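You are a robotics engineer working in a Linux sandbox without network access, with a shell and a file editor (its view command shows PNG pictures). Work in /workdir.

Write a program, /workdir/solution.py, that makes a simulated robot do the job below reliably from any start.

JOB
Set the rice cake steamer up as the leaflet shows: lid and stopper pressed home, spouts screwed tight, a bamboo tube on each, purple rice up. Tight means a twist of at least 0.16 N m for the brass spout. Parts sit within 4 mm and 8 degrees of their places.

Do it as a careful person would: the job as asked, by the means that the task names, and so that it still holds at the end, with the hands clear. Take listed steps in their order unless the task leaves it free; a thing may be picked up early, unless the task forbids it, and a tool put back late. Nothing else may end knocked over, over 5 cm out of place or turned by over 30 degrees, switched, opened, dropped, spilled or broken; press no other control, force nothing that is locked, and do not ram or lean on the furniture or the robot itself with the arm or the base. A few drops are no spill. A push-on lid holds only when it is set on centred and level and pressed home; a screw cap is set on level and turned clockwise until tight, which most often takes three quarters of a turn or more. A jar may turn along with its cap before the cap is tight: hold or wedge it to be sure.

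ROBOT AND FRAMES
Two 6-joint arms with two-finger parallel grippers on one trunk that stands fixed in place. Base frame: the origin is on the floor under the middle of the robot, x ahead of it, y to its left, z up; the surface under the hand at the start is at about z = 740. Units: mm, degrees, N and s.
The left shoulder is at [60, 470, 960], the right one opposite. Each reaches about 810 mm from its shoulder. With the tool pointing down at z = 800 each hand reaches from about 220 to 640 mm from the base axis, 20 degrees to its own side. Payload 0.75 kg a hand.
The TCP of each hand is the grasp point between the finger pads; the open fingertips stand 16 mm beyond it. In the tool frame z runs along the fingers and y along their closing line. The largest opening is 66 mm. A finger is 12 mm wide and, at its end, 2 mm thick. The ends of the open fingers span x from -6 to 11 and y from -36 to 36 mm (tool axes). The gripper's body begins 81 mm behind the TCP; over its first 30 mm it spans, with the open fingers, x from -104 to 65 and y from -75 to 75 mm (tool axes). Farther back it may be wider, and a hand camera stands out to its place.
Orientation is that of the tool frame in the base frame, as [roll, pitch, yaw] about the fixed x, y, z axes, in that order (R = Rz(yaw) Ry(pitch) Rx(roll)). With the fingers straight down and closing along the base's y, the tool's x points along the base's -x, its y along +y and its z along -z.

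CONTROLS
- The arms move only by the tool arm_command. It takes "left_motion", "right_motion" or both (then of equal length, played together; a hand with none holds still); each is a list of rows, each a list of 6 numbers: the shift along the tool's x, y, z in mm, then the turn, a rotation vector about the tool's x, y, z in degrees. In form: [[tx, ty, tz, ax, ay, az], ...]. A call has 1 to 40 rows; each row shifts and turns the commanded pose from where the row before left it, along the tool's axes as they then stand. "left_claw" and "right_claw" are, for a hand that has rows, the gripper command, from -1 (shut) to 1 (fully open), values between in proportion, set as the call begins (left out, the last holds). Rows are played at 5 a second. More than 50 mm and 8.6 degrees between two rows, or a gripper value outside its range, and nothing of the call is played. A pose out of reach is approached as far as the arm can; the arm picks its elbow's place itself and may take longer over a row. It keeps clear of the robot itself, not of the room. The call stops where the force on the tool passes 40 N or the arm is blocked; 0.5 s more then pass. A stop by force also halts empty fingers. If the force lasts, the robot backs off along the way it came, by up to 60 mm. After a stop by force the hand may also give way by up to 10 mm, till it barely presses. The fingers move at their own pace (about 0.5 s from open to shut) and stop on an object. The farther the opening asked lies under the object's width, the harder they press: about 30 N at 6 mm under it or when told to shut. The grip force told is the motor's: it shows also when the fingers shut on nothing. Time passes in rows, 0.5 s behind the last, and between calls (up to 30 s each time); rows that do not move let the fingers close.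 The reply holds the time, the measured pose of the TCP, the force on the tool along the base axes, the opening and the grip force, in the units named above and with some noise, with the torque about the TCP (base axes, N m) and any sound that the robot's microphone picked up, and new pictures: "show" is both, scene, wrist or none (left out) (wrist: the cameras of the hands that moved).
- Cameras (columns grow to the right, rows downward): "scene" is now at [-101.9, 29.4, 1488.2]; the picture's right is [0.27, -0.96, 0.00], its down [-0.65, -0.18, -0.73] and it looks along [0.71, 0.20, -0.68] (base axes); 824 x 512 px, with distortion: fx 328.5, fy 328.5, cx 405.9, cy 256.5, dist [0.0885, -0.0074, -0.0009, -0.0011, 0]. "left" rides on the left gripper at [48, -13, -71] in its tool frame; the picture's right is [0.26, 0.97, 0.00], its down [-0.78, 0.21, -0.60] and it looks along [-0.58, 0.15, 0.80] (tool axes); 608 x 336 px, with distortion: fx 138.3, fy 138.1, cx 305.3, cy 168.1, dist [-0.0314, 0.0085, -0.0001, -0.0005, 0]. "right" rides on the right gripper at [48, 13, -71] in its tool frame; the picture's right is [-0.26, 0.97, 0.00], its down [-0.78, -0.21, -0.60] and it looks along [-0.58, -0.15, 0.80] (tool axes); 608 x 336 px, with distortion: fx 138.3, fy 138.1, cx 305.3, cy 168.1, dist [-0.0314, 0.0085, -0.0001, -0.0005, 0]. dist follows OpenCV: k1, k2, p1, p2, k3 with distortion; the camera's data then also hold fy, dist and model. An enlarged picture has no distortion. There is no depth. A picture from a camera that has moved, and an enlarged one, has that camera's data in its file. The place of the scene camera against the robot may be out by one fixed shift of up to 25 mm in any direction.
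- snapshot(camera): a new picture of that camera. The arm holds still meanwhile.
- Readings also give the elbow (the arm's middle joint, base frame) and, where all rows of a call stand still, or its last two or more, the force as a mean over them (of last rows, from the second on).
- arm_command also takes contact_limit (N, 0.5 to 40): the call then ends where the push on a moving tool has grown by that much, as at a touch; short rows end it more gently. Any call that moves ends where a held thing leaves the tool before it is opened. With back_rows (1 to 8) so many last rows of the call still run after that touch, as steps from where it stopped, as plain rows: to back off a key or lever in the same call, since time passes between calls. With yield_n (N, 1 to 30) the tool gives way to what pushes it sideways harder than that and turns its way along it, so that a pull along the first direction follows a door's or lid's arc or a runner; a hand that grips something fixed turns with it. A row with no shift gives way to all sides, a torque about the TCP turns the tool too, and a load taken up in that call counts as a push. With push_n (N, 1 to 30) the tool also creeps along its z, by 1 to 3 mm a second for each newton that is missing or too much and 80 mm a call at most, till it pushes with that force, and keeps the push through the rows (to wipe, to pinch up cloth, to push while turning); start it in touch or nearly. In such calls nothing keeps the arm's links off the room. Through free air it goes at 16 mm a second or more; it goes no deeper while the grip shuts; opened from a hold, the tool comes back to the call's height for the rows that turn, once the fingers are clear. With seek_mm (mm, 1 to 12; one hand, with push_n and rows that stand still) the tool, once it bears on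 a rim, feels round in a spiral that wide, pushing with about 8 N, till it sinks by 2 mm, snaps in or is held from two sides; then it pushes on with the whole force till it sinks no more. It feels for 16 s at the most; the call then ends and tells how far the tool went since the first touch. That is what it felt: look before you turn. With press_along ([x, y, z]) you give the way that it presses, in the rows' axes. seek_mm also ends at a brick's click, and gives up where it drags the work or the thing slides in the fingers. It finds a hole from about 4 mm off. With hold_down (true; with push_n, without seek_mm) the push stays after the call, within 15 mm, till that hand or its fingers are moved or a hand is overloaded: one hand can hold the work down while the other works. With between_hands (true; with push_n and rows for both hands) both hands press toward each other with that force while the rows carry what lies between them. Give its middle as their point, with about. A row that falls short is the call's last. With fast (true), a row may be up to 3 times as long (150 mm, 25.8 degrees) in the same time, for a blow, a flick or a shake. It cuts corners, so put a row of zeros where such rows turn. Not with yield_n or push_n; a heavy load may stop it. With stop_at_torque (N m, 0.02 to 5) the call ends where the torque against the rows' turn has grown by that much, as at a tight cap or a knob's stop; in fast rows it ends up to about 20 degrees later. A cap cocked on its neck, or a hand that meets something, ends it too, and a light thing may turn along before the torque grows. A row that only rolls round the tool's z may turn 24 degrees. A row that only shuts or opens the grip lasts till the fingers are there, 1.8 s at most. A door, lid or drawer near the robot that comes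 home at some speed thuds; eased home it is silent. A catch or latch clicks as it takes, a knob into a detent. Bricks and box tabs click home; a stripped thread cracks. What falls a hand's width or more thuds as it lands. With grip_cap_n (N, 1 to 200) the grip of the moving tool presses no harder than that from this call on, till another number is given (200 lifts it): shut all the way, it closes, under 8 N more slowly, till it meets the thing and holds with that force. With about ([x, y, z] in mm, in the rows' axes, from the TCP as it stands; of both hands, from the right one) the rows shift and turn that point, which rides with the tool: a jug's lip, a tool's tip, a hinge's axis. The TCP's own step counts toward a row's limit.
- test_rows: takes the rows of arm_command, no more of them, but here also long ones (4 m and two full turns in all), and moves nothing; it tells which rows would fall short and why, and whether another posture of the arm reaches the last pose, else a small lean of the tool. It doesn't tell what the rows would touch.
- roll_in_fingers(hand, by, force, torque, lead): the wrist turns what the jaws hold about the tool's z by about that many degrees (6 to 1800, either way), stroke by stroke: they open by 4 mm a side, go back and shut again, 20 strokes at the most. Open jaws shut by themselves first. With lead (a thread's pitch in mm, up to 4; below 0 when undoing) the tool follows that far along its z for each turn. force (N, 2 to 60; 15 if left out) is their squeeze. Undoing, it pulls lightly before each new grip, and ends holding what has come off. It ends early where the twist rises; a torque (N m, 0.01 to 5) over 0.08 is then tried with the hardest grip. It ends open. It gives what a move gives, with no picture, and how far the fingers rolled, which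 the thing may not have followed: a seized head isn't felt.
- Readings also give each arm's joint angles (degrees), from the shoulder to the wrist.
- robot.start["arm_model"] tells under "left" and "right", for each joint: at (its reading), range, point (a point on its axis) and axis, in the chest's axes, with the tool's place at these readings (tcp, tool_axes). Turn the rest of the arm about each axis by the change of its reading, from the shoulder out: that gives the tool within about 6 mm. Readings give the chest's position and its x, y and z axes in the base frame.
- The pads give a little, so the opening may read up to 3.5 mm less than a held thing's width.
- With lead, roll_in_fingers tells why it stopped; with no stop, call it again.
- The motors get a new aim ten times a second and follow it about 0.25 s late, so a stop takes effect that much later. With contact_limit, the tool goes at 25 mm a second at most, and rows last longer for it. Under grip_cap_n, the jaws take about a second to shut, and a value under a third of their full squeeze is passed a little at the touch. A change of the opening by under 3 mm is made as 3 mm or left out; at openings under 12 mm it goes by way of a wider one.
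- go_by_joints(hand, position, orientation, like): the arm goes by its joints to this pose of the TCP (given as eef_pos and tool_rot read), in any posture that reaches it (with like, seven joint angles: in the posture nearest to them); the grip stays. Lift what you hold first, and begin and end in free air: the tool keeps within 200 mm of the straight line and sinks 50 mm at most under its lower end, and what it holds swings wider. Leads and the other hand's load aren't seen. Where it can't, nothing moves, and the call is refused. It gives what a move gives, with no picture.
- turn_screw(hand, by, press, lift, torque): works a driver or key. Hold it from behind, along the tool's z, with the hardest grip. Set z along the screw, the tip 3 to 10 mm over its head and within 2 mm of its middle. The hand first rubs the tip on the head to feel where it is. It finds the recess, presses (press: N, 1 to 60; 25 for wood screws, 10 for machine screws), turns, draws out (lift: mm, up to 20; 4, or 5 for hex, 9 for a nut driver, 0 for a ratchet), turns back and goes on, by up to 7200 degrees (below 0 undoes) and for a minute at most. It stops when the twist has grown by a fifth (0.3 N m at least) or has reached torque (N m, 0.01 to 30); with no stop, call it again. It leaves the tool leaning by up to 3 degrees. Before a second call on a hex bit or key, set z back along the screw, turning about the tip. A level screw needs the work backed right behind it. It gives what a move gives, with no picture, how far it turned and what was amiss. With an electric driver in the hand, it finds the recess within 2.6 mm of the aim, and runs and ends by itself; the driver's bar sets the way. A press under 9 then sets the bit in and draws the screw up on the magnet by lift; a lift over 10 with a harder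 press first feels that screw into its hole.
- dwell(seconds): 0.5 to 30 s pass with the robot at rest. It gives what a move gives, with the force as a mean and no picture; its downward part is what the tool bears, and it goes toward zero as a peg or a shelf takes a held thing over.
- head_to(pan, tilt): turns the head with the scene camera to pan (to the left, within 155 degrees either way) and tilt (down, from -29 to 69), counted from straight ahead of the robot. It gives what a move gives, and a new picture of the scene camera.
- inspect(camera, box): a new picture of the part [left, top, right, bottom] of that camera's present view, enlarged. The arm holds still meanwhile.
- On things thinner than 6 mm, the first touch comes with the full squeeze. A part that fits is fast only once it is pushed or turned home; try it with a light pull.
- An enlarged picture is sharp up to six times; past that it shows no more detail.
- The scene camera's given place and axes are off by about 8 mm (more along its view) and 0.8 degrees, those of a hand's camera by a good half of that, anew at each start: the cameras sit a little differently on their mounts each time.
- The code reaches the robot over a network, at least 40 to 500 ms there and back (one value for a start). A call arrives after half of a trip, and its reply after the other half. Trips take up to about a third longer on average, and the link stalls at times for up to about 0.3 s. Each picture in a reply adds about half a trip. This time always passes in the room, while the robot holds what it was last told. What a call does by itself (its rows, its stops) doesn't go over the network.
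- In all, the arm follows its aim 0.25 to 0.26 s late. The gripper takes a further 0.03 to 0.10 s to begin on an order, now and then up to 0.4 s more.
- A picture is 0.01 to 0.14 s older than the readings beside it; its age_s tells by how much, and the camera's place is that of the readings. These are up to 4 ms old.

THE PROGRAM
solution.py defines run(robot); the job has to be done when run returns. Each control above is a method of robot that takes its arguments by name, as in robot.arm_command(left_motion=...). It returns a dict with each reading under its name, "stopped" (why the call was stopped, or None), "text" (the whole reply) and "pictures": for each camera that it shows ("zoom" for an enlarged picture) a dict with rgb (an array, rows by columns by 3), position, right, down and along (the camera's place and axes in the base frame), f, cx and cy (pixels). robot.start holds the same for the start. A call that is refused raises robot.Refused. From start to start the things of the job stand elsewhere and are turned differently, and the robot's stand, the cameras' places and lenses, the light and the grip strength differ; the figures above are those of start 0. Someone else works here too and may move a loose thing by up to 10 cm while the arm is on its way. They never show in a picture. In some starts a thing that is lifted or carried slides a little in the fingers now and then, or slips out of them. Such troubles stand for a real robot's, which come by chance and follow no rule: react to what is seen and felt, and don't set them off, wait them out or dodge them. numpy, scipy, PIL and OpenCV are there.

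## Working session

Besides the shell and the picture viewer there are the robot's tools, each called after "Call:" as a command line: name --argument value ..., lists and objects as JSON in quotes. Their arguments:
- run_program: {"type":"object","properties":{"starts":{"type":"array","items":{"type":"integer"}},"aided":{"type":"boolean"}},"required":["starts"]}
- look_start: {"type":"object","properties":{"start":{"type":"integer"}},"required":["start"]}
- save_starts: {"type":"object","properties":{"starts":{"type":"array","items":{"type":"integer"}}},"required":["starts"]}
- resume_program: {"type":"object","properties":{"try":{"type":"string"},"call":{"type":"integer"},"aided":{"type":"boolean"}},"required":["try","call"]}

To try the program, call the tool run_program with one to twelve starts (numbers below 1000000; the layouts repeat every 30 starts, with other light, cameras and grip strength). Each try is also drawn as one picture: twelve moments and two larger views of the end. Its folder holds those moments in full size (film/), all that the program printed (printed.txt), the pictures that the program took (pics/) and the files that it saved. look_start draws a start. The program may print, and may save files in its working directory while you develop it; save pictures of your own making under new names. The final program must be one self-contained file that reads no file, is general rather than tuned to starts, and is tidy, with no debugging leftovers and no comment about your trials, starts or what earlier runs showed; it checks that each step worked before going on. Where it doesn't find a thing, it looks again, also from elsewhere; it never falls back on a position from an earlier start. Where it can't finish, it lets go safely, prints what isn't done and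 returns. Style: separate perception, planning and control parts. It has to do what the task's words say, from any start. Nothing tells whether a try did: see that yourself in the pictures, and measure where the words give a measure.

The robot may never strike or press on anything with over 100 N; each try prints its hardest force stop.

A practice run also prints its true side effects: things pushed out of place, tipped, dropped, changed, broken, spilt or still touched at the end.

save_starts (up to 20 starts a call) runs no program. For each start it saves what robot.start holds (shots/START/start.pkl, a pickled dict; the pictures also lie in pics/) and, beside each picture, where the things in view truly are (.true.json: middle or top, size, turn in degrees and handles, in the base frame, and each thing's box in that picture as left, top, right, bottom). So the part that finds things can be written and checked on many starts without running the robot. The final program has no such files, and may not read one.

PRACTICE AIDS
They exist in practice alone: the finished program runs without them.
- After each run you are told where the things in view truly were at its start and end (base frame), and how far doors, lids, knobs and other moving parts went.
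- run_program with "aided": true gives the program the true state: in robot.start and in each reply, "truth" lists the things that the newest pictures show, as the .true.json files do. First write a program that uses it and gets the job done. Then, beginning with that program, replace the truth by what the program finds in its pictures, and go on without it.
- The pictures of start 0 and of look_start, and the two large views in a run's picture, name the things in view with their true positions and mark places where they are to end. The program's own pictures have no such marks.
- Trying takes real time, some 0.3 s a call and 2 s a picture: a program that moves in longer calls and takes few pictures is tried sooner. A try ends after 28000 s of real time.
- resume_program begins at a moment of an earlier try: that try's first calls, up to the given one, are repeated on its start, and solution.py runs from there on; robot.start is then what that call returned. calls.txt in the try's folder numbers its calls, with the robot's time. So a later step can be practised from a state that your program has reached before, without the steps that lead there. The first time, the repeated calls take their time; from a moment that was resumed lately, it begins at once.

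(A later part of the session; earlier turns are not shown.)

```bash
cd /workdir && cat src/10_geometry.py src/20_models.py src/30_belief.py
```

```text
"""Sets up the rice cake steamer: lid, three spouts, stopper, three bamboo tubes.

The file has six parts: geometry, the models of the robot and of the things,
perception, planning, control, and the job itself. Units are mm, degrees, N and s;
a pose is a 4 x 4 matrix, and most helpers also take whole arrays of them.
"""
import itertools

import cv2
import numpy as np
from scipy.linalg import block_diag
from scipy.sparse.csgraph import dijkstra
from scipy.spatial import ConvexHull
from scipy.spatial.transform import Rotation


class Setback(Exception):
    """A step did not work; the caller may look again and repeat it."""


# ======================================================================== geometry

UP = np.array([0.0, 0.0, 1.0])


def turn(axis, degrees):
    a = np.radians(np.asarray(degrees, float))
    T = np.zeros(a.shape + (4, 4)) + np.eye(4)
    i, j = (axis + 1) % 3, (axis + 2) % 3
    T[..., i, i] = T[..., j, j] = np.cos(a)
    T[..., j, i], T[..., i, j] = np.sin(a), -np.sin(a)
    return T


def rx(degrees):
    return turn(0, degrees)


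def ry(degrees):
    return turn(1, degrees)


def rz(degrees):
    return turn(2, degrees)


def shift(x=0.0, y=0.0, z=0.0):
    p = np.stack(np.broadcast_arrays(x, y, z), -1)
    T = np.zeros(p.shape[:-1] + (4, 4)) + np.eye(4)
    T[..., :3, 3] = p
    return T


def inv(T):
    return np.linalg.inv(T)


def apply(T, points):
    return np.asarray(points, float) @ np.swapaxes(T[..., :3, :3], -1, -2) + T[..., None, :3, 3]


def norm(v):
    return np.linalg.norm(v, axis=-1)


def unit(v):
    return v / (norm(v)[..., None] + 1e-12)


def wrap(degrees, period=360.0):
    return (degrees + period / 2) % period - period / 2


def bearing(v):
    return np.degrees(np.arctan2(v[..., 1], v[..., 0]))


def lean(T):
    """Angle between a pose's z axis and the vertical."""
    return np.degrees(np.arccos(np.clip(T[..., 2, 2], -1, 1)))


def from_step(step):
    """Pose of a shift followed by a rotation vector."""
    T = shift(*step[:3])
    T[:3, :3] = Rotation.from_rotvec(np.array(step[3:], float), degrees=True).as_matrix()
    return T


def to_step(T):
    return np.r_[T[:3, 3], Rotation.from_matrix(T[:3, :3]).as_rotvec(degrees=True)]


def cross_matrix(v):
    return np.cross(np.eye(3), v)


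def adjoint(T):
    """Rewrites a small step along a pose's own axes as a step of the parent frame."""
    R = T[:3, :3]
    return np.block([[R, np.radians(cross_matrix(T[:3, 3]) @ R)], [np.zeros((3, 3)), R]])


def between(A, B, count):
    """Poses on the straight way from A (left out) to B."""
    step = to_step(inv(A) @ B)
    return np.array([A @ from_step(step * (i + 1) / count) for i in range(count)])


def combinations(*values):
    return [grid.ravel() for grid in np.meshgrid(*values, indexing="ij")]


# ===================================================================== robot model

SIDES = {"left": 1.0, "right": -1.0}
UPPER_ARM, FOREARM, HAND = np.array([60.0, 0.0, 300.0]), 300.0, 199.8
JOINT_AXES = (2, 1, 1, 2, 1, 2)
# Working ranges. The elbow and the wrist stay bent, away from their singular postures.
JOINT_RANGE = np.array([[-120, 120], [-70, 68], [26, 155], [-170, 170], [14, 122], [-173, 173]], float)
FULL_GAP = 66.0


def opposite(side):
    return "left" if side == "right" else "right"


def shoulder(side):
    return np.array([60.0, 470.0 * SIDES[side], 960.0])


def joint_frames(side, q):
    """The frames of the six joints, and last that of the tool."""
    q = np.asarray(q, float)
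    links = [shift(*shoulder(side)), shift(), shift(*UPPER_ARM), shift(z=FOREARM), shift(), shift()]
    frames, T = [], np.eye(4)
    for j, link in enumerate(links):
        T = T @ link @ turn(JOINT_AXES[j], q[..., j])
        frames.append(T)
    return frames + [T @ shift(z=HAND)]


def tool_pose(side, q):
    return joint_frames(side, q)[-1]


def solve_joints(side, T):
    """Joint angles for a tool pose; out of reach, the elbow comes out straight."""
    wrist = T[..., :3, 3] - HAND * T[..., :3, 2] - shoulder(side)
    upper, knee = norm(UPPER_ARM), np.arctan2(UPPER_ARM[0], UPPER_ARM[2])
    bend = np.arccos(np.clip((norm(wrist) ** 2 - upper ** 2 - FOREARM ** 2) / (2 * upper * FOREARM), -1, 1))
    q0 = bearing(wrist)
    q1 = np.degrees(np.arctan2(norm(wrist[..., :2]), wrist[..., 2]) - knee
                    - np.arctan2(FOREARM * np.sin(bend), upper + FOREARM * np.cos(bend)))
    q2 = np.degrees(bend + knee)
    M = ry(-q1 - q2) @ rz(-q0) @ T
    return np.stack([q0, q1, q2, bearing(M[..., :3, 2]), lean(M), bearing(M[..., 2, :3] * [-1, 1, 1])], -1)


def joint_room(q):
    """Degrees left to the nearest end of a joint's working range."""
    return np.minimum(q - JOINT_RANGE[:, 0], JOINT_RANGE[:, 1] - q).min(-1)


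def joint_torques(frames, point, force):
    """What each joint has to give (N m) for a force (N) at a point."""
    return np.array([np.cross(point - T[:3, 3], force) @ T[:3, axis] / 1000
                     for T, axis in zip(frames, JOINT_AXES)])


def gravity_torques(side, q):
    frames = joint_frames(side, q)
    links = [(1, 0.7 * UPPER_ARM, 0.8), (2, [0, 0, 165], 0.75), (5, [-10, 0, 75], 0.8)]
    return sum(joint_torques(frames, apply(frames[j], [centre])[0], -9.81 * mass * UP) * (np.arange(6) <= j)
               for j, centre, mass in links)


def finger_corners(gap, sign):
    """Corners of one finger in the tool frame."""
    sections = [(16, -2.5, 9, 2.5), (-45, -23, 26, 28), (-81, -20, 30, 30)]
    return np.array([[x, sign * (gap / 2 + y), z]
                     for z, x0, x1, thick in sections for x in (x0, x1) for y in (0, thick)])


def finger_edges(gap):
    """The fingers' edges that stand out in the hand's own camera."""
    edges = []
    for sign in (1, -1):
        y = gap / 2
        back, front, outer = [-1.6, y + 0.12, 16], [8.3, y + 0.12, 16], [8.3, y + 2.02, 16]
        edges += [np.array(edge) * [1, sign, 1] for edge in
                  ([back, [-23.4, y + 6.3, -45]], [back, front], [outer, [16.63, y + 19.58, -24.6]])]
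    return np.array(edges)


def palm_balls(side):
    """Balls (x, y, z, radius) in the tool frame that cover the gripper's body and cameras."""
    rail = [[x, y, -95, 18] for x in (-16, 16) for y in (-60, -36, -12, 12, 36, 60)]
    motor = [[0, 0, z, 38] for z in (-130, -165, -200)]
    spare_camera = [[-80, 0, -103, 29], [-78, 0, -125, 27], [-50, 0, -128, 16]]
    camera = [[55, -14 * SIDES[side], -78, 14], [40, -11 * SIDES[side], -92, 9]]
    return np.array(rail + motor + spare_camera + camera, float)


def finger_balls(gap):
    rows = [(14, (-3, 2.5, 8), 2), (7, (-2.5, 3, 9), 3.2), (-2, (-3.5, 10), 4.6), (-13, (-5.5, 11), 6.8),
            (-27, (-8, 12), 10), (-45, (-11, 13), 14), (-66, (-4, 16), 15)]
    return np.array([[x, sign * (gap / 2 + r), z, r] for z, xs, r in rows for x in xs for sign in (1, -1)])


def limb_balls(frames):
    """Centres of balls along the upper arm and the forearm, and their radii."""
    upper = apply(frames[1], [[0, 0, z] for z in (0, 75, 150, 225, 290)])
    lower = apply(frames[2], [[0, 0, z] for z in (0, 50, 100, 150, 200, 250)])
    return np.concatenate([upper, lower], -2), np.array([55, 40, 40, 40, 45, 50, 40, 32, 32, 42, 46.0])


# ==================================================================== thing models

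TABLE = 740.0


class Lathe:
    """A solid of revolution: its profile (radius, height) and the circles that show as edges."""

    def __init__(self, profile, rings=(), at=(0, 0)):
        self.at, self.rings = np.array([*at, 0.0]), rings
        profile = np.array(profile, float)
        self.bands = [(*a, *b) for a, b in zip(profile[:-1], profile[1:]) if b[1] > a[1]]

    def outline(self, eye, step):
        """Points on the edges seen from the eye, and the edges' directions there."""
        eye, pieces = eye - self.at, [np.zeros((0, 6))]
        for r, z in self.rings:
            a = np.linspace(0, 2 * np.pi, int(np.clip(2 * np.pi * r / step, 12, 160)), endpoint=False)
            pieces.append(np.c_[r * np.cos(a), r * np.sin(a), z + 0 * a, -np.sin(a), np.cos(a), 0 * a])
        for r0, z0, r1, z1 in self.bands:
            count = int(min(np.hypot(r1 - r0, z1 - z0) / step, 40))
            cosine = (r0 + (r1 - r0) * (eye[2] - z0) / (z1 - z0)) / (norm(eye[:2]) + 1e-9)
            if count == 0 or abs(cosine) > 0.98:
                continue
            for a in bearing(eye) + np.degrees(np.arccos(cosine)) * np.array([1, -1]):
                pieces.append(line_points(*apply(rz(a), [[r0, 0, z0], [r1, 0, z1]]), count))
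        return np.vstack(pieces) + [*self.at, 0, 0, 0]

    def hides(self, points, eye, grow):
        p, d = points - self.at, eye - points
        d[:, 2] += 1e-6 * (np.abs(d[:, 2]) < 1e-7)
        hidden = np.zeros(len(p), bool)
        for r0, z0, r1, z1 in self.bands:
            ta, tb = (z0 - p[:, 2]) / d[:, 2], (z1 - p[:, 2]) / d[:, 2]
            first, last = np.maximum(np.minimum(ta, tb), 0.7 / norm(d)), np.minimum(np.maximum(ta, tb), 1)
            slope = (r1 - r0) / (z1 - z0)
            r, dr = r0 + grow + slope * (p[:, 2] - z0), slope * d[:, 2]
            a = (d[:, :2] ** 2).sum(1) - dr ** 2
            b = (p[:, :2] * d[:, :2]).sum(1) - r * dr
            c = (p[:, :2] ** 2).sum(1) - r ** 2
            nearest = np.clip(-b / np.where(np.abs(a) < 1e-9, 1e-9, a), first, last)
            hidden |= (first < last) & (np.min([t * (a * t + 2 * b) + c for t in (first, last, nearest)], 0) < 0)
        return hidden

    def distance(self, points):
        radius, z = norm(points[..., :2] - self.at[:2]), points[..., 2]
        return np.min([box_distance(radius - max(r0, r1), np.maximum(z0 - z, z - z1))
                       for r0, z0, r1, z1 in self.bands], 0)

    def balls(self):
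        out = []
        for r0, z0, r1, z1 in self.bands:
            r = max(r0, r1)
            size = min(r, max((z1 - z0) / 2, 3), 20)
            around = apply(rz(np.linspace(0, 360, int(2 + 6 * (r - size) / max(size, 7)))[1:]), [[r - size, 0, 0]])
            heights = np.linspace(min(z0 + size, z1), max(z1 - size, z0), 1 + int((z1 - z0) / size / 1.2))
            out += [[*(p[0] + self.at + z * UP), size] for p in around for z in heights]
        return out


class Rod:
    """A round bar between two points; with no radius, a bare edge."""

    def __init__(self, a, b, radius=0.0):
        self.a, self.b, self.radius = np.array(a, float), np.array(b, float), radius

    def outline(self, eye, step):
        count = int(np.clip(norm(self.b - self.a) / step, 3, 30))
        aside = self.radius * unit(np.cross(self.b - self.a, eye - self.a))
        return np.vstack([line_points(self.a + s * aside, self.b + s * aside, count)
                          for s in ((1, -1) if self.radius else (0,))])

    def hides(self, points, eye, grow):
        return np.zeros(len(points), bool)

    def distance(self, points):
        d = self.b - self.a
        along = np.clip((points - self.a) @ d / (d @ d), 0, 1)
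        return norm(points - self.a - along[..., None] * d) - self.radius

    def balls(self):
        return [[*p, self.radius] for p in np.linspace(self.a, self.b, 4)]


class Block:
    """A box along the axes of its thing."""

    def __init__(self, low, high):
        self.low, self.high = np.array(low, float), np.array(high, float)

    def outline(self, eye, step):
        return np.zeros((0, 6))

    def hides(self, points, eye, grow):
        return np.zeros(len(points), bool)

    def distance(self, points):
        return box_distance(*np.moveaxis(np.maximum(self.low - points, points - self.high), -1, 0))


class TrayWall(Block):
    """One wall of a tray; its edge against the table is the top or, seen from outside, the foot."""

    def __init__(self, outward, reach, half_length):
        self.frame, self.reach, self.half_length = rz(outward), reach, half_length
        corners = apply(self.frame, [[reach - 6, -half_length, 0], [reach, half_length, 14]])
        super().__init__(corners.min(0), corners.max(0))

    def outline(self, eye, step):
        z = 2 if eye @ self.frame[:3, 0] > self.reach + 20 else 14
        ends = apply(self.frame, [[self.reach, s * (self.half_length - 20), z] for s in (1, -1)])
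        return line_points(*ends, int(np.clip(self.half_length / step, 6, 40)))


class Board:
    """A board that leans back along x on a stand; the middle of its lower edge is the origin."""

    def __init__(self, width, length, tilt, depth):
        self.frame, self.half_width, self.length, self.depth = ry(tilt), width / 2, length, depth

    def outline(self, eye, step):
        w, h = self.half_width, self.length
        ends = apply(self.frame, [[0, -w, 0], [0, w, 0], [0, w, h], [0, -w, h], [0, -w, 0]])
        return np.vstack([line_points(a, b, 25) for a, b in zip(ends, ends[1:])])

    def hides(self, points, eye, grow):
        return apply(inv(self.frame), points)[:, 0] > 5 + np.maximum(np.abs(points[:, 1]) - self.half_width, 0) * 9

    def distance(self, points):
        local = apply(inv(self.frame), points)
        return box_distance(np.maximum(-local[..., 0], points[..., 0] - self.depth),
                            np.abs(local[..., 1]) - self.half_width, local[..., 2] - self.length)


def line_points(a, b, count):
    t = (np.arange(count)[:, None] + 0.5) / count
    return np.c_[a + t * (b - a), np.tile(unit(b - a), (count, 1))]


def box_distance(*overshoots):
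    over = np.array(overshoots)
    return np.sqrt((np.maximum(over, 0) ** 2).sum(0)) + np.minimum(over.max(0), 0)


class Kind:
    """A kind of thing. Its origin is the middle of its foot when it stands upright.

    paints names its colours, and probes are points that show one of them from any side;
    turns are the headings that look different, lying is the lean of its axis and the
    height of its middle when it lies on its side, and pitch is the step of a search."""

    def __init__(self, name, height, radius, pieces, paints=(), probes=(), turns=(0,), lying=None, pitch=3.0):
        self.name, self.height, self.radius, self.pieces = name, height, radius, pieces
        self.paints, self.probes, self.turns, self.lying, self.pitch = paints, probes, turns, lying, pitch
        self.size = np.hypot(height / 2, radius)

    def resting(self, headings, tilt, level):
        """Poses with the middle at a level over the origin."""
        return shift(z=level) @ rz(headings) @ ry(tilt) @ shift(z=-self.height / 2)

    def rests(self):
        """The ways in which it may rest on a level floor."""
        if self.lying is None:
            return rz(self.turns)
        return np.vstack([rz(self.turns), self.resting([0], 180, self.height / 2),
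                          self.resting(np.arange(0, 360, 15), *self.lying)])

    def distance(self, points):
        return np.min([piece.distance(points) for piece in self.pieces], 0)

    def balls(self):
        return np.array([ball for piece in self.pieces for ball in piece.balls()])


def boiler_handles():
    path = [(76, 25.5, 86), (105, 18.5, 86), (105, -18.5, 86), (76, -25.5, 86)]
    return [Rod(*apply(rz(a), path[i:i + 2]), 4.0) for a in (0, 180) for i in range(3)]


def tray_pieces():
    walls = [TrayWall(90 * i, *sizes) for i, sizes in enumerate([(120, 135), (135, 120)] * 2)]
    return walls + [Block((-120, -135, 0), (120, 135, TRAY_FLOOR))]


def on_axis(*heights):
    return np.outer(heights, UP)


TRAY_FLOOR = 4.0
TRAY_PROBES = np.array(combinations([-105, -50, 50, 105], [-120, -60, 60, 120], [TRAY_FLOOR])).T
LID_TOP, LID_SEAT, STUD_TOP = 12.0, 96.0, 22.4
STUDS = [55.2 * rz(90 + a)[:2, 0] for a in (0, 120, 240)]
PEGS = [(x, 60) for x in (-70, 0, 70)]
NUT_TOP, CORK_PLUG = 12.0, 12.0

BOILER = Kind("boiler", 105, 78, [
    Lathe([(75, 0), (78.3, 3), (78.3, 105.5)], [(78.3, 105.5), (75.8, 105.5), (76.4, 0), (79.2, 30), (79.2, 63.5)]),
    *boiler_handles()], turns=np.arange(0, 180, 30), pitch=6)
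LID = Kind("lid", 40, 81, [
    Lathe([(73, 0), (73, 9.5), (81, 9.5), (81, 12), (13.7, 12), (13.7, 40)],
          [(81, 12), (81, 9.5), (13.7, 12), (13.7, 40), (9, 39.5)]),
    *[Lathe([(6.6, 12), (6.6, 20.5), (5, 22.4)], [(3.8, 22.4), (6.6, 12)], at) for at in STUDS]],
    turns=np.arange(0, 120, 4), pitch=6)
CORK = Kind("stopper", 29, 14, [
    Lathe([(8, 0), (9.2, 12), (13.6, 12), (14, 14), (14, 25), (11, 29)], [(11, 29), (14, 25), (13.6, 12), (8, 0)])],
    ["cork"], on_axis(10, 14, 18, 22, 26), lying=(90, 14))
SPOUT = Kind("spout", 40, 15, [
    Lathe([(15, 0), (15, 12), (10.6, 12), (10.6, 31.5), (7.6, 40)],
          [(15, 0), (15, 12), (10.6, 12), (7.6, 40), (5.6, 40)])],
    ["brass", "gleam"], on_axis(2, 8, 14, 20, 26, 32), lying=(102, 13))
TUBE = Kind("tube", 150, 18.3, [
    Lathe([(16.5, 0), (16.5, 42), (18.3, 43), (18.3, 116.5), (16.5, 117.5), (16.5, 150)],
          [(16.5, 0), (18.3, 42), (16.5, 117.5), (16.5, 150), (12, 150)])],
    ["sleeve", "bamboo", "rice"], on_axis(*range(3, 150, 16)), lying=(90, 18.3), pitch=4)
BLUE_TRAY = Kind("blue tray", 14, 180, tray_pieces(), ["blue"], TRAY_PROBES, np.arange(-180, 0, 5), pitch=8)
GREEN_TRAY = Kind("green tray", 22, 180, tray_pieces() + [Lathe([(10.5, 4), (10.5, 22)], at=at) for at in PEGS],
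                  ["green"], TRAY_PROBES, np.arange(-180, 0, 5), pitch=8)
LEAFLET = Kind("leaflet", 260, 290, [Board(420, 300, 30, 195)], turns=np.arange(-21, 22, 3), pitch=9)
FLAT = (BLUE_TRAY, GREEN_TRAY)

# Colours as the logarithms of red over green and green over blue, and their spreads.
PAINTS = {"cork": (0.62, 0.26, 0.13, 0.11), "sleeve": (0.78, 0.0, 0.2, 0.12), "bamboo": (0.14, 0.52, 0.1, 0.16),
          "rice": (0.39, -0.53, 0.2, 0.2), "brass": (0.18, 1.6, 0.17, 0.45), "gleam": (0.25, 1.0, 0.15, 0.2),
          "blue": (-0.28, -0.4, 0.13, 0.15), "green": (-0.39, 0.3, 0.14, 0.15)}

# ====================================================================== perception
# Every pose (things, cameras, the arms' true postures) is a frame in one tree, and
# one Kalman filter holds the errors of them all. Each picture in which known edges
# are found therefore corrects the things and the robot's calibration alike.

class Belief:
    def __init__(self):
        self.cov, self.owners = np.zeros((0, 0)), []

    def add(self, owner, sigma):
        first = len(self.cov)
        self.cov = np.pad(self.cov, (0, len(sigma)))
        index = slice(first, len(self.cov))
        self.cov[index, index] = np.diag(np.square(sigma))
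        self.owners.append(owner)
        return index

    def fade(self, index, keep, cov):
        """Keeps a share of what is known about some errors and adds new doubt."""
        self.cov[index, :] *= keep
        self.cov[:, index] *= keep
        self.cov[index, index] += cov

    def update(self, G, noise, information, pull):
        """Takes in a measurement of G @ errors + noise, given in information form."""
        spread = G @ self.cov @ G.T + noise
        gain = self.cov @ G.T @ inv(np.eye(len(G)) + information @ spread)
        self.cov -= gain @ information @ G @ self.cov
        self.cov = (self.cov + self.cov.T) / 2
        step = gain @ pull
        for owner in self.owners:
            owner.correct(step[owner.index])


class Frame:
    """A pose relative to a parent frame, with doubt along and about its own axes."""

    def __init__(self, belief, T, sigma, parent=None):
        self.belief, self.T, self.parent = belief, T, parent
        self.index = belief.add(self, sigma)

    @property
    def pose(self):
        return self.T if self.parent is None else self.parent.pose @ self.T

    def correct(self, step):
        self.T = self.T @ from_step(step)

    def jacobian(self):
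        """How each error of the belief moves this frame."""
        J = np.zeros((6, len(self.belief.cov))) if self.parent is None else self.parent.jacobian()
        J[:, self.index] += adjoint(self.pose)
        return J


class Posture:
    """Where the joints truly put the hand: the readings, plus offsets and sag under gravity."""

    def __init__(self, belief, side):
        self.belief, self.side, self.q = belief, side, np.zeros(6)
        self.errors = np.zeros(15)      # place of the shoulder, joint offsets, sag per N m
        self.index = belief.add(self, [4, 4, 4, 1.5, 1.5, 1.5, 3, 3, 4, 0, 0.1, 0.2, 0.8, 0.8, 0.8])

    def deviation(self, q):
        return self.errors[3:9] + self.errors[9:] * gravity_torques(self.side, q)

    @property
    def base(self):
        return shift(*self.errors[:3])

    @property
    def pose(self):
        return self.base @ tool_pose(self.side, self.q + self.deviation(self.q))

    def correct(self, step):
        self.errors = self.errors + step

    def jacobian(self):
        frames = joint_frames(self.side, self.q + self.deviation(self.q))
        joints = np.array([adjoint(self.base @ T)[:, 3 + axis] for T, axis in zip(frames, JOINT_AXES)]).T
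        J = np.zeros((6, len(self.belief.cov)))
        J[:, self.index] = np.c_[np.eye(6, 3), joints, joints * gravity_torques(self.side, self.q)]
        return J


class Hand:
    """What is known of one arm and its gripper."""
    SLACK = np.array([0.6, 0.6, 0.6, 0.15, 0.15, 0.2])      # what no calibration explains

    def __init__(self, belief, side, start):
        self.belief, self.side, self.gap, self.held = belief, side, FULL_GAP, None
        self.posture = Posture(belief, side)
        self.tool = Frame(belief, np.eye(4), self.SLACK, self.posture)
        mount = inv(read_pose(start, side)) @ camera_pose(start["pictures"][side])
        mount[:3, 3] = [48, -12.7 * SIDES[side], -70.8]
        self.camera = Frame(belief, mount, [5, 4, 6.5, 0.4, 0.4, 0.4], self.tool)
        self.fingers = Thing(belief, None, np.eye(4), np.zeros(6), self.tool)
        self.note(read_pose(start, side), FULL_GAP)

    @property
    def pose(self):
        return self.tool.pose

    @property
    def joints(self):
        """The true joint angles."""
        return self.posture.q + self.posture.deviation(self.posture.q)

    def note(self, reading, gap):
        q = solve_joints(self.side, reading)
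        keep = np.exp(-norm(q - self.posture.q) / 30)
        self.belief.fade(self.tool.index, keep, np.diag((1 - keep ** 2) * self.SLACK ** 2))
        self.tool.T = from_step(keep * to_step(self.tool.T))
        self.posture.q, self.gap = q, gap
        self.fingers.kind = Kind("fingers", 0, 30, [Rod(*edge) for edge in finger_edges(gap)])

    def joints_for(self, T):
        """True joint angles that bring the tool to a pose."""
        return solve_joints(self.side, inv(self.posture.base) @ T @ inv(self.tool.T))

    def pose_at(self, joints):
        return self.posture.base @ tool_pose(self.side, joints) @ self.tool.T

    def balls(self, joints, gap=None, limbs=True):
        """Centres and radii of balls that cover the arm, with the fingers if a gap is given."""
        local = palm_balls(self.side) if gap is None else np.vstack([palm_balls(self.side), finger_balls(gap)])
        frames = [self.posture.base @ T for T in joint_frames(self.side, joints)]
        centres, radii = apply(frames[-1] @ self.tool.T, local[:, :3]), local[:, 3]
        if not limbs:
            return centres, radii
        limb_centres, limb_radii = limb_balls(frames)
        return np.concatenate([centres, limb_centres], -2), np.r_[radii, limb_radii]

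    def hides(self, points, eye, grow=1.0):
        centres, radii = self.balls(self.joints)
        d, c = (eye - points)[:, None], centres - points[:, None]
        along = np.clip((c * d).sum(-1) / (d * d).sum(-1), 0, 1)
        hidden = ((norm(c - along[..., None] * d) < radii + grow) & (norm(centres - eye) > radii + 20)).any(1)
        local, eye = apply(inv(self.pose), points), apply(inv(self.pose), [eye])[0]
        for sign in (1, -1):
            faces = ConvexHull(finger_corners(self.gap, sign)).equations
            outside, rate = local @ faces[:, :3].T + faces[:, 3] - grow, (eye - local) @ faces[:, :3].T
            t = -outside / np.where(np.abs(rate) < 1e-9, 1e-9, rate)
            hidden |= np.where(rate < 0, t, 0).max(1) < np.where(rate < 0, 1, t).min(1)
        return hidden


class Thing(Frame):
    def __init__(self, belief, kind, T, sigma, parent=None):
        super().__init__(belief, T, sigma, parent)
        self.kind, self.fitted, self.lost = kind, False, False

    @property
    def chain(self):
        """The thing and those that it rides on."""
        return [self] + (self.parent.chain if isinstance(self.parent, Thing) else [])

    @property
    def middle(self):
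        return apply(self.pose, [[0, 0, self.kind.height / 2]])[0]

    @property
    def upright(self):
        return lean(self.pose) < 20

    def doubt(self, sigma, axes, keep=1.0):
        """Adds doubt along and about other axes, turning about the origin of those."""
        A = adjoint(inv(self.pose) @ axes)
        self.belief.fade(self.index, keep, A @ np.diag(np.square(sigma)) @ A.T)

    def put(self, T, sigma, axes=None):
        """Forgets the old pose. The new one is doubted along the base axes unless others are given."""
        self.parent, self.T = None, T
        self.doubt(sigma, shift(*self.middle) if axes is None else axes, keep=0.0)

    def attach(self, parent):
        """From now on the thing rides with another frame, or with none."""
        pose, before = self.pose, self.jacobian()
        self.parent, self.T = parent, pose if parent is None else inv(parent.pose) @ pose
        change = np.eye(len(self.belief.cov))
        change[self.index] += adjoint(inv(pose)) @ (before - self.jacobian())
        self.belief.cov = change @ self.belief.cov @ change.T

    def hides(self, points, eye, grow=1.0):
        local = apply(inv(self.pose), np.vstack([points, eye]))
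        return np.any([piece.hides(local[:-1], local[-1], grow) for piece in self.kind.pieces], 0)

    def distance(self, points):
        return self.kind.distance(apply(inv(self.pose), points))


def read_pose(reply, side):
    roll, pitch, yaw = reply[side + "_tool_rot"]
    return shift(*reply[side + "_eef_pos"]) @ rz(yaw) @ ry(pitch) @ rx(roll)


def camera_pose(picture):
    T = shift(*picture["position"])
    U, _, V = np.linalg.svd(np.array([picture[axis] for axis in ("right", "down", "along")], float).T)
    T[:3, :3] = U @ V
    return T
```

```bash
cd /workdir && cat src/32_edges.py src/36_world.py
```

```text
class View:
    """A picture together with the frame of its camera."""
    DIRECTIONS, WHITE = 8, np.float32([0.07, 0.13])

    def __init__(self, picture, frame):
        self.frame, self.rgb, self.chroma, self.maps = frame, picture["rgb"], None, (None, None)
        self.size = np.array(self.rgb.shape[1::-1])
        self.focus = np.array([picture["f"], picture.get("fy", picture["f"])])
        self.centre, self.distortion = np.array([picture["cx"], picture["cy"]]), picture.get("dist")
        self.tones = cv2.GaussianBlur(np.log(self.rgb.astype(np.float32) + 12), (0, 0), 0.9)

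    @property
    def eye(self):
        return self.frame.pose[:3, 3]

    def lens(self, points):
        n = points[..., :2] / np.maximum(points[..., 2:], 1e-3)
        if self.distortion is not None:
            k1, k2, p1, p2, k3 = self.distortion
            x, y = n[..., 0], n[..., 1]
            r2 = np.minimum(x * x + y * y, 9)
            gain = 1 + r2 * (k1 + r2 * (k2 + r2 * k3))
            n = np.stack([x * gain + 2 * p1 * x * y + p2 * (r2 + 2 * x * x),
                          y * gain + p1 * (r2 + 2 * y * y) + 2 * p2 * x * y], -1)
        return n * self.focus + self.centre

    def project(self, points):
        return self.lens(apply(inv(self.frame.pose), points))

    def shows(self, pixels, border=3):
        return np.all((pixels > border) & (pixels < self.size - 1 - border), -1)

    def at(self, image, points):
        """Values of an image where some points show; zero outside the picture."""
        seen = apply(inv(self.frame.pose), points)
        pixels = self.lens(seen)
        index = np.clip(np.round(pixels), 0, self.size - 1).astype(int)
        return image[index[..., 1], index[..., 0]] * (self.shows(pixels, 0) & (seen[..., 2] > 10))

    def paint(self, names):
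        """How well each pixel has one of some colours, from 0 to 1."""
        if self.chroma is None:
            tones = np.log(cv2.GaussianBlur(self.rgb, (0, 0), 1.0).astype(np.float32) + 4)
            self.chroma = tones[..., :2] - tones[..., 1:]
            greys = self.chroma[(norm(self.chroma - self.WHITE) < 0.2) & (tones[..., 1] > 4)]
            self.chroma -= np.median(np.vstack([greys, self.WHITE]), 0)
        misses = [((self.chroma - paint[:2]) / paint[2:]) ** 2 for paint in np.float32([PAINTS[n] for n in names])]
        return np.exp(-0.5 * np.min([miss[..., 0] + miss[..., 1] for miss in misses], 0))

    def edges(self, pixels, normals, reach):
        """The strongest edges along each normal: their offsets in pixels, and weights from 0 to 1."""
        steps = np.arange(-reach - 1.5, reach + 1.6, 0.5)
        line = pixels[:, None] + steps[:, None] * normals[:, None]
        tones = sum(cv2.remap(self.tones, (line + k * normals[:, None, ::-1] * [1, -1]).astype(np.float32), None,
                              cv2.INTER_CUBIC, borderMode=cv2.BORDER_REPLICATE) for k in (-1.5, 0, 1.5)) / 3
        slope = norm(tones[:, 2:] - tones[:, :-2])
        before, at, after = slope[:, :-2], slope[:, 1:-1], slope[:, 2:]
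        peaks = np.where((at > before) & (at >= after), at, 0)
        offsets = steps[2:-2] + 0.25 * (before - after) / np.minimum(before - 2 * at + after, -1e-9)
        best = np.argsort(-peaks, 1)[:, :4]
        peaks, offsets = np.take_along_axis(peaks, best, 1), np.take_along_axis(offsets, best, 1)
        return np.where(peaks > 0, offsets, 0), peaks ** 2 / (peaks ** 2 + 0.07 ** 2)

    def edge_maps(self, blur):
        """For each direction of the normal, how clearly an edge runs near each pixel."""
        level = round(np.log(blur) / np.log(1.4))
        if self.maps[0] != level:
            tones = cv2.GaussianBlur(self.tones, (0, 0), 0.8)
            gx, gy = (cv2.Sobel(tones, -1, *order) / 8 for order in ((1, 0), (0, 1)))
            xx, xy, yy = (np.einsum("ijk,ijk->ij", a, b) for a, b in ((gx, gx), (gx, gy), (gy, gy)))
            strength, size = (xx + yy) / (xx + yy + 0.04 ** 2), 2 * np.hypot(2 * xy, xx - yy) + 1e-12
            blur, wide, maps = 1.4 ** level, int(7 * 1.4 ** level + 7) | 1, []
            for angle in np.linspace(0, 2 * np.pi, self.DIRECTIONS, endpoint=False, dtype=np.float32):
                agreement = 0.5 + ((xx - yy) * np.cos(angle) + 2 * xy * np.sin(angle)) / size
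                near = cv2.GaussianBlur(strength * agreement * agreement * agreement, (0, 0), blur)
                maps.append(near - 0.6 * cv2.blur(cv2.blur(near, (wide, wide)), (wide, wide)))
            self.maps = level, np.array(maps)
        return self.maps[1]

    def edge_support(self, maps, pixels, normals):
        """Mean of the edge maps along outlines; pixels may hold many outlines."""
        which = np.round(bearing(normals) / 180 * self.DIRECTIONS).astype(int) % self.DIRECTIONS
        at = np.clip(np.round(pixels), 0, self.size - 1).astype(int)
        return (maps[which, at[..., 1], at[..., 0]] * self.shows(pixels, 1)).mean(-1)


class Outline:
    """The edges of a kind of thing at some pose, as far as a view can show them."""

    def __init__(self, view, kind, T, blockers=(), spacing=4):
        eye = apply(inv(T), [view.eye])[0]
        edge = np.vstack([piece.outline(eye, spacing * norm(eye) / view.focus[0]) for piece in kind.pieces])
        edge = edge[~np.any([piece.hides(edge[:, :3], eye, -0.05) for piece in kind.pieces], 0)]
        whole, seen = len(edge), apply(inv(view.frame.pose) @ T, edge[:, :3])
        edge = edge[view.shows(view.lens(seen)) & (seen[:, 2] > 10)]
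        for blocker in blockers:
            edge = edge[~blocker.hides(apply(T, edge[:, :3]), view.eye)]
        self.view, self.points, self.directions = view, edge[:, :3], edge[:, 3:]
        self.share = len(edge) / max(whole, 1)

    def __len__(self):
        return len(self.points)

    def at(self, T):
        """Pixels, normals, and how the pixels follow a small step of the thing."""
        seen = inv(self.view.frame.pose) @ T
        pixels = self.view.lens(apply(seen, self.points))
        by_shift = np.stack([self.view.lens(apply(seen, self.points + 0.05 * axis)) - pixels
                             for axis in np.eye(3)], -1) / 0.05
        by_turn = np.radians(np.cross(self.points[:, None], by_shift))
        along = unit(np.einsum("nij,nj->ni", by_shift, self.directions))
        return pixels, along[:, ::-1] * [-1, 1], np.concatenate([by_shift, by_turn], -1)


class Match:
    """Fits the outlines of some things to a view, within their joint doubt."""
    SEARCH_SIZE = 5000

    def __init__(self, view, kinds, poses, spread, blockers):
        self.view, self.kinds, self.poses, self.spread, self.blockers = view, kinds, poses, spread, blockers
        self.precision = inv(spread + 1e-6 * np.eye(len(spread)))
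        self.steps = np.zeros(len(spread))
        self.trace()
        scale = self.search()
        for scale in np.geomspace(scale, 0.8, 4):
            self.trace()
            self.refine(scale)
        self.refine(0.8)

    def pose(self, i):
        return self.poses[i] @ from_step(self.steps[6 * i:6 * i + 6])

    def trace(self):
        self.outlines = [Outline(self.view, kind, self.pose(i), self.blockers[i])
                         for i, kind in enumerate(self.kinds)]

    def linearise(self):
        parts = [outline.at(self.pose(i)) for i, outline in enumerate(self.outlines)]
        owner = np.repeat(np.arange(len(parts)), [len(outline) for outline in self.outlines])
        pixels, normals, own = (np.concatenate(column) for column in zip(*parts))
        flow = np.zeros((len(owner), 2, len(parts), 6))
        flow[np.arange(len(owner)), :, owner] = own
        return pixels, normals, flow.reshape(len(owner), 2, len(self.steps)), owner

    def search(self):
        """Tries a grid over the ways in which the doubt moves the outlines most; gives the error left."""
        pixels, normals, flow, _ = self.linearise()
        if len(pixels) < 10:
            return 1.0
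        some = np.linspace(0, len(pixels) - 1, min(len(pixels), 200)).astype(int)
        pixels, normals, flow = pixels[some], normals[some], flow[some]
        root = np.linalg.cholesky(self.spread + 1e-6 * np.eye(len(self.spread)))
        _, sizes, modes = np.linalg.svd(np.einsum("ni,nij->nj", normals, flow) @ root / np.sqrt(len(pixels)), False)
        if sizes[0] < 1.5:
            return 2.0
        for pitch in np.geomspace(1.2, 40, 40):
            halves = np.round(3 * sizes / pitch - 0.3).astype(int)[:6]
            if np.prod(2 * halves + 1) <= self.SEARCH_SIZE:
                break
        draws = np.array(combinations(*[np.arange(-h, h + 1) * pitch / (s + 1e-9) for h, s in zip(halves, sizes)])).T
        steps = draws @ modes[:len(halves)] @ root.T
        support = self.view.edge_support(self.view.edge_maps(0.8 * pitch),
                                         pixels + np.einsum("nij,kj->kni", flow, steps), normals)
        self.steps = steps[np.argmax(support - 0.012 * support.max() * (draws ** 2).sum(1))]
        return max(2.0, 1.2 * pitch)

    def refine(self, scale):
        pixels, normals, flow, owner = self.linearise()
        count = len(self.kinds)
        self.information, self.pull = np.zeros((6 * count, 6 * count)), np.zeros(6 * count)
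        self.scores = np.zeros(count)
        if len(pixels) == 0:
            return
        offsets, weights = self.view.edges(pixels, normals, int(2.5 * scale + 1))
        J = np.einsum("ni,nij->nj", normals, flow)
        offsets, steps = offsets + (J @ self.steps)[:, None], self.steps
        for _ in range(8):
            near = weights * np.exp(-0.5 * ((offsets - (J @ steps)[:, None]) / scale) ** 2)
            trust = 1 / (near.sum(1) + 0.15) / (4 * scale ** 2)
            self.information = J.T @ (J * (trust * near.sum(1))[:, None])
            self.pull = J.T @ (trust * (near * offsets).sum(1))
            steps = np.linalg.solve(self.information + self.precision, self.pull)
        self.steps = steps
        hits = (weights * np.exp(-0.5 * (offsets - (J @ steps)[:, None]) ** 2)).max(1)
        self.scores = np.bincount(owner, hits, count) / np.maximum(np.bincount(owner, None, count), 1)



class World:
    """What the robot believes about itself and the table, and the looking that keeps it true."""
    GOOD_FIT, CLEAR_FIT = 0.42, 0.7

    def __init__(self, robot):
        self.robot, self.belief, self.known, self.sounds = robot, Belief(), [], []
        self.hands = {side: Hand(self.belief, side, robot.start) for side in SIDES}
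        self.head, self.pictures, self.reply = None, dict(robot.start["pictures"]), robot.start

    def note(self, reply):
        self.reply = reply
        self.sounds += [reply["heard"]] if reply.get("heard") else []
        for side, hand in self.hands.items():
            hand.note(read_pose(reply, side), reply[side + "_finger_gap"])
        return reply

    def heard(self, word):
        return any(word in sound for sound in self.sounds)

    @property
    def things(self):
        return [thing for thing in self.known if not any(link.lost for link in thing.chain)]

    def all(self, *kinds):
        return [thing for thing in self.things if thing.kind in kinds]

    def one(self, kind):
        if not self.all(kind):
            raise Setback(f"the {kind.name} is not to be seen")
        return self.all(kind)[0]

    def group(self, thing):
        """A thing and all that rides on it."""
        return [other for other in self.things if thing in other.chain]

    def add(self, kind, T, sigma):
        """A thing that is newly found, or found again."""
        thing = next((thing for thing in self.known if thing.lost and thing.kind is kind), None)
        if thing is None:
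            thing = Thing(self.belief, kind, T, np.zeros(6))
            self.known.append(thing)
        thing.put(T, sigma)
        thing.lost = thing.fitted = False
        return thing

    def floor(self, spots):
        """The points of the table, a tray or the lid that lie at some places."""
        points = np.c_[spots, np.full(len(spots), TABLE)]
        for tray in self.all(BLUE_TRAY, GREEN_TRAY):
            inside = np.all(np.abs(apply(inv(tray.pose), points)[:, :2]) < [117, 132], 1)
            points[inside, 2] = TABLE + TRAY_FLOOR
        for lid in self.all(LID):
            if lean(lid.pose) < 5:
                points[norm(spots - lid.middle[:2]) < LID.radius, 2] = lid.pose[2, 3] + LID_TOP
        return points

    def aim_head(self):
        reply = self.note(self.robot.head_to(pan=0, tilt=50))
        self.pictures["scene"] = reply["pictures"]["scene"]
        self.head = Frame(self.belief, camera_pose(self.pictures["scene"]), [13, 13, 16, 0.7, 0.7, 0.7])

    def camera(self, name):
        return self.head if name == "scene" else self.hands[name].camera

    def view(self, name, points=None, margin=0.0):
        """A new picture of a camera: whole, or enlarged around some points."""
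        box = None if points is None else self.box(name, points, margin)
        if box is None:
            return View(self.robot.snapshot(camera=name)["pictures"][name], self.camera(name))
        return View(self.robot.inspect(camera=name, box=box)["pictures"]["zoom"], self.camera(name))

    def expected_view(self, name):
        """A camera's present view without a new picture; good for geometry only."""
        return View(self.pictures[name], self.camera(name))

    def box(self, name, points, margin):
        whole = self.expected_view(name)
        pixels = whole.project(points)
        pad = margin * whole.focus[0] / norm(points - whole.eye).min()
        low, high = np.maximum(pixels.min(0) - pad, 0), np.minimum(pixels.max(0) + pad, whole.size)
        share = max(*((high - low) / whole.size), 1 / 6 if name == "scene" else 1 / 4)
        if share > 0.75 or np.any(high <= low):
            return None
        corner = np.clip((low + high - share * whole.size) / 2, 0, (1 - share) * whole.size)
        return [float(v) for v in np.round([*corner, *(corner + share * whole.size - 0.1)], 1)]

    def look(self, name, things, margin=15.0, also=(), least=GOOD_FIT):
        """Enlarges some things in a camera and fits them; gives those that were found."""
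        view = self.view(name, np.vstack([corners(thing.kind, thing.pose) for thing in things]), margin)
        return self.register(view, [*things, *also], least)

    def blockers(self, thing=None):
        others = [other for other in self.things if other is not thing and other.kind not in FLAT]
        return others + [hand for hand in self.hands.values() if thing is not hand.fingers]

    def shown(self, view, thing):
        """The share of a thing's outline that a view should show."""
        outline = Outline(view, thing.kind, thing.pose, self.blockers(thing))
        return outline.share if len(outline) >= 12 else 0.0

    def relation(self, view, things):
        """How the belief's errors move some things in a view, and the noise of fitting them there."""
        G = np.vstack([adjoint(inv(t.pose)) @ (t.jacobian() - view.frame.jacobian()) for t in things])
        return G, block_diag(*[outline_noise(view, t.kind, t.pose) for t in things])

    def register(self, view, things, least=GOOD_FIT):
        """Fits things to a view and corrects the belief with those that fit well."""
        things = [thing for thing in dict.fromkeys(things) if self.shown(view, thing) > 0.1]
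        if not things:
            return []
        G, noise = self.relation(view, things)
        match = Match(view, [t.kind for t in things], [t.pose for t in things], G @ self.belief.cov @ G.T + noise,
                      [self.blockers(t) for t in things])
        good = [score > least and (score > self.CLEAR_FIT or colour_fits(view, t.kind, match.pose(i), self.blockers(t)))
                for i, (t, score) in enumerate(zip(things, match.scores))]
        use = np.repeat(good, 6)
        self.belief.update(G, noise, match.information * np.outer(use, use), match.pull * use)
        return [thing for thing, ok in zip(things, good) if ok]

    def expect(self, thing, height, axis, value, sigma, frame=None):
        """Takes in a coordinate, in some frame, of the point at a height on a thing's axis."""
        axes, J = (np.eye(4), 0.0) if frame is None else (frame.pose, frame.jacobian())
        point, direction = apply(thing.pose, [height * UP])[0], axes[:3, axis]
        G = np.r_[direction, np.radians(np.cross(point, direction))] @ (thing.jacobian() - J)
        error = value - (point - axes[:3, 3]) @ direction
        self.belief.update(G[None], 0.0, np.eye(1) / sigma ** 2, np.array([error]) / sigma ** 2)

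    def seat(self, thing, place):
        """Takes in that a thing is fitted at a place, however it is turned there."""
        thing.attach(place.base)
        thing.doubt(np.r_[np.abs(place.offset(thing)) / 2, 0, 0, 0], shift(*thing.pose[:3, 3]))
        thing.fitted, self.sounds = True, []
        T = shift(*place.poses[0, :3, 3]) @ rz(bearing(thing.T[:3, 0]))
        G = adjoint(inv(thing.pose)) @ (thing.jacobian() - place.base.jacobian())
        information = np.diag([8.0, 8.0, 4.0, 8.0, 8.0, 0.0])
        self.belief.update(G, 0.0, information, information @ to_step(inv(thing.T) @ T))


def corners(kind, T):
    r = kind.radius * 0.9
    return apply(T, np.array(combinations([-r, r], [-r, r], [0, kind.height])).T)


def colour_fits(view, kind, T, blockers):
    """Whether a thing at that pose shows its proper colours, as far as it shows at all."""
    if not kind.paints:
        return True
    points = apply(T, kind.probes)
    points = points[view.shows(view.project(points))]
    for blocker in blockers:
        points = points[~blocker.hides(points, view.eye)]
    return len(points) < 2 or view.at(view.paint(kind.paints), points).mean() > 0.25


def outline_noise(view, kind, T):
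    """How far a fitted outline may mislead, from blur and from the model's simplicity."""
    middle = apply(inv(view.frame.pose) @ T, on_axis(kind.height / 2))[0]
    axes = view.frame.pose @ shift(*middle) @ rz(bearing(middle)) @ ry(np.degrees(np.arccos(unit(middle)[2])))
    across = 0.12 + 0.25 * norm(middle) / view.focus[0]
    along, about = 0.2 + 2 * across * norm(middle) / kind.size / 2, np.degrees(2 * across / kind.size)
    A = adjoint(inv(T) @ axes)
    return A @ np.diag(np.square([across, across, along, about, about, about])) @ A.T
```

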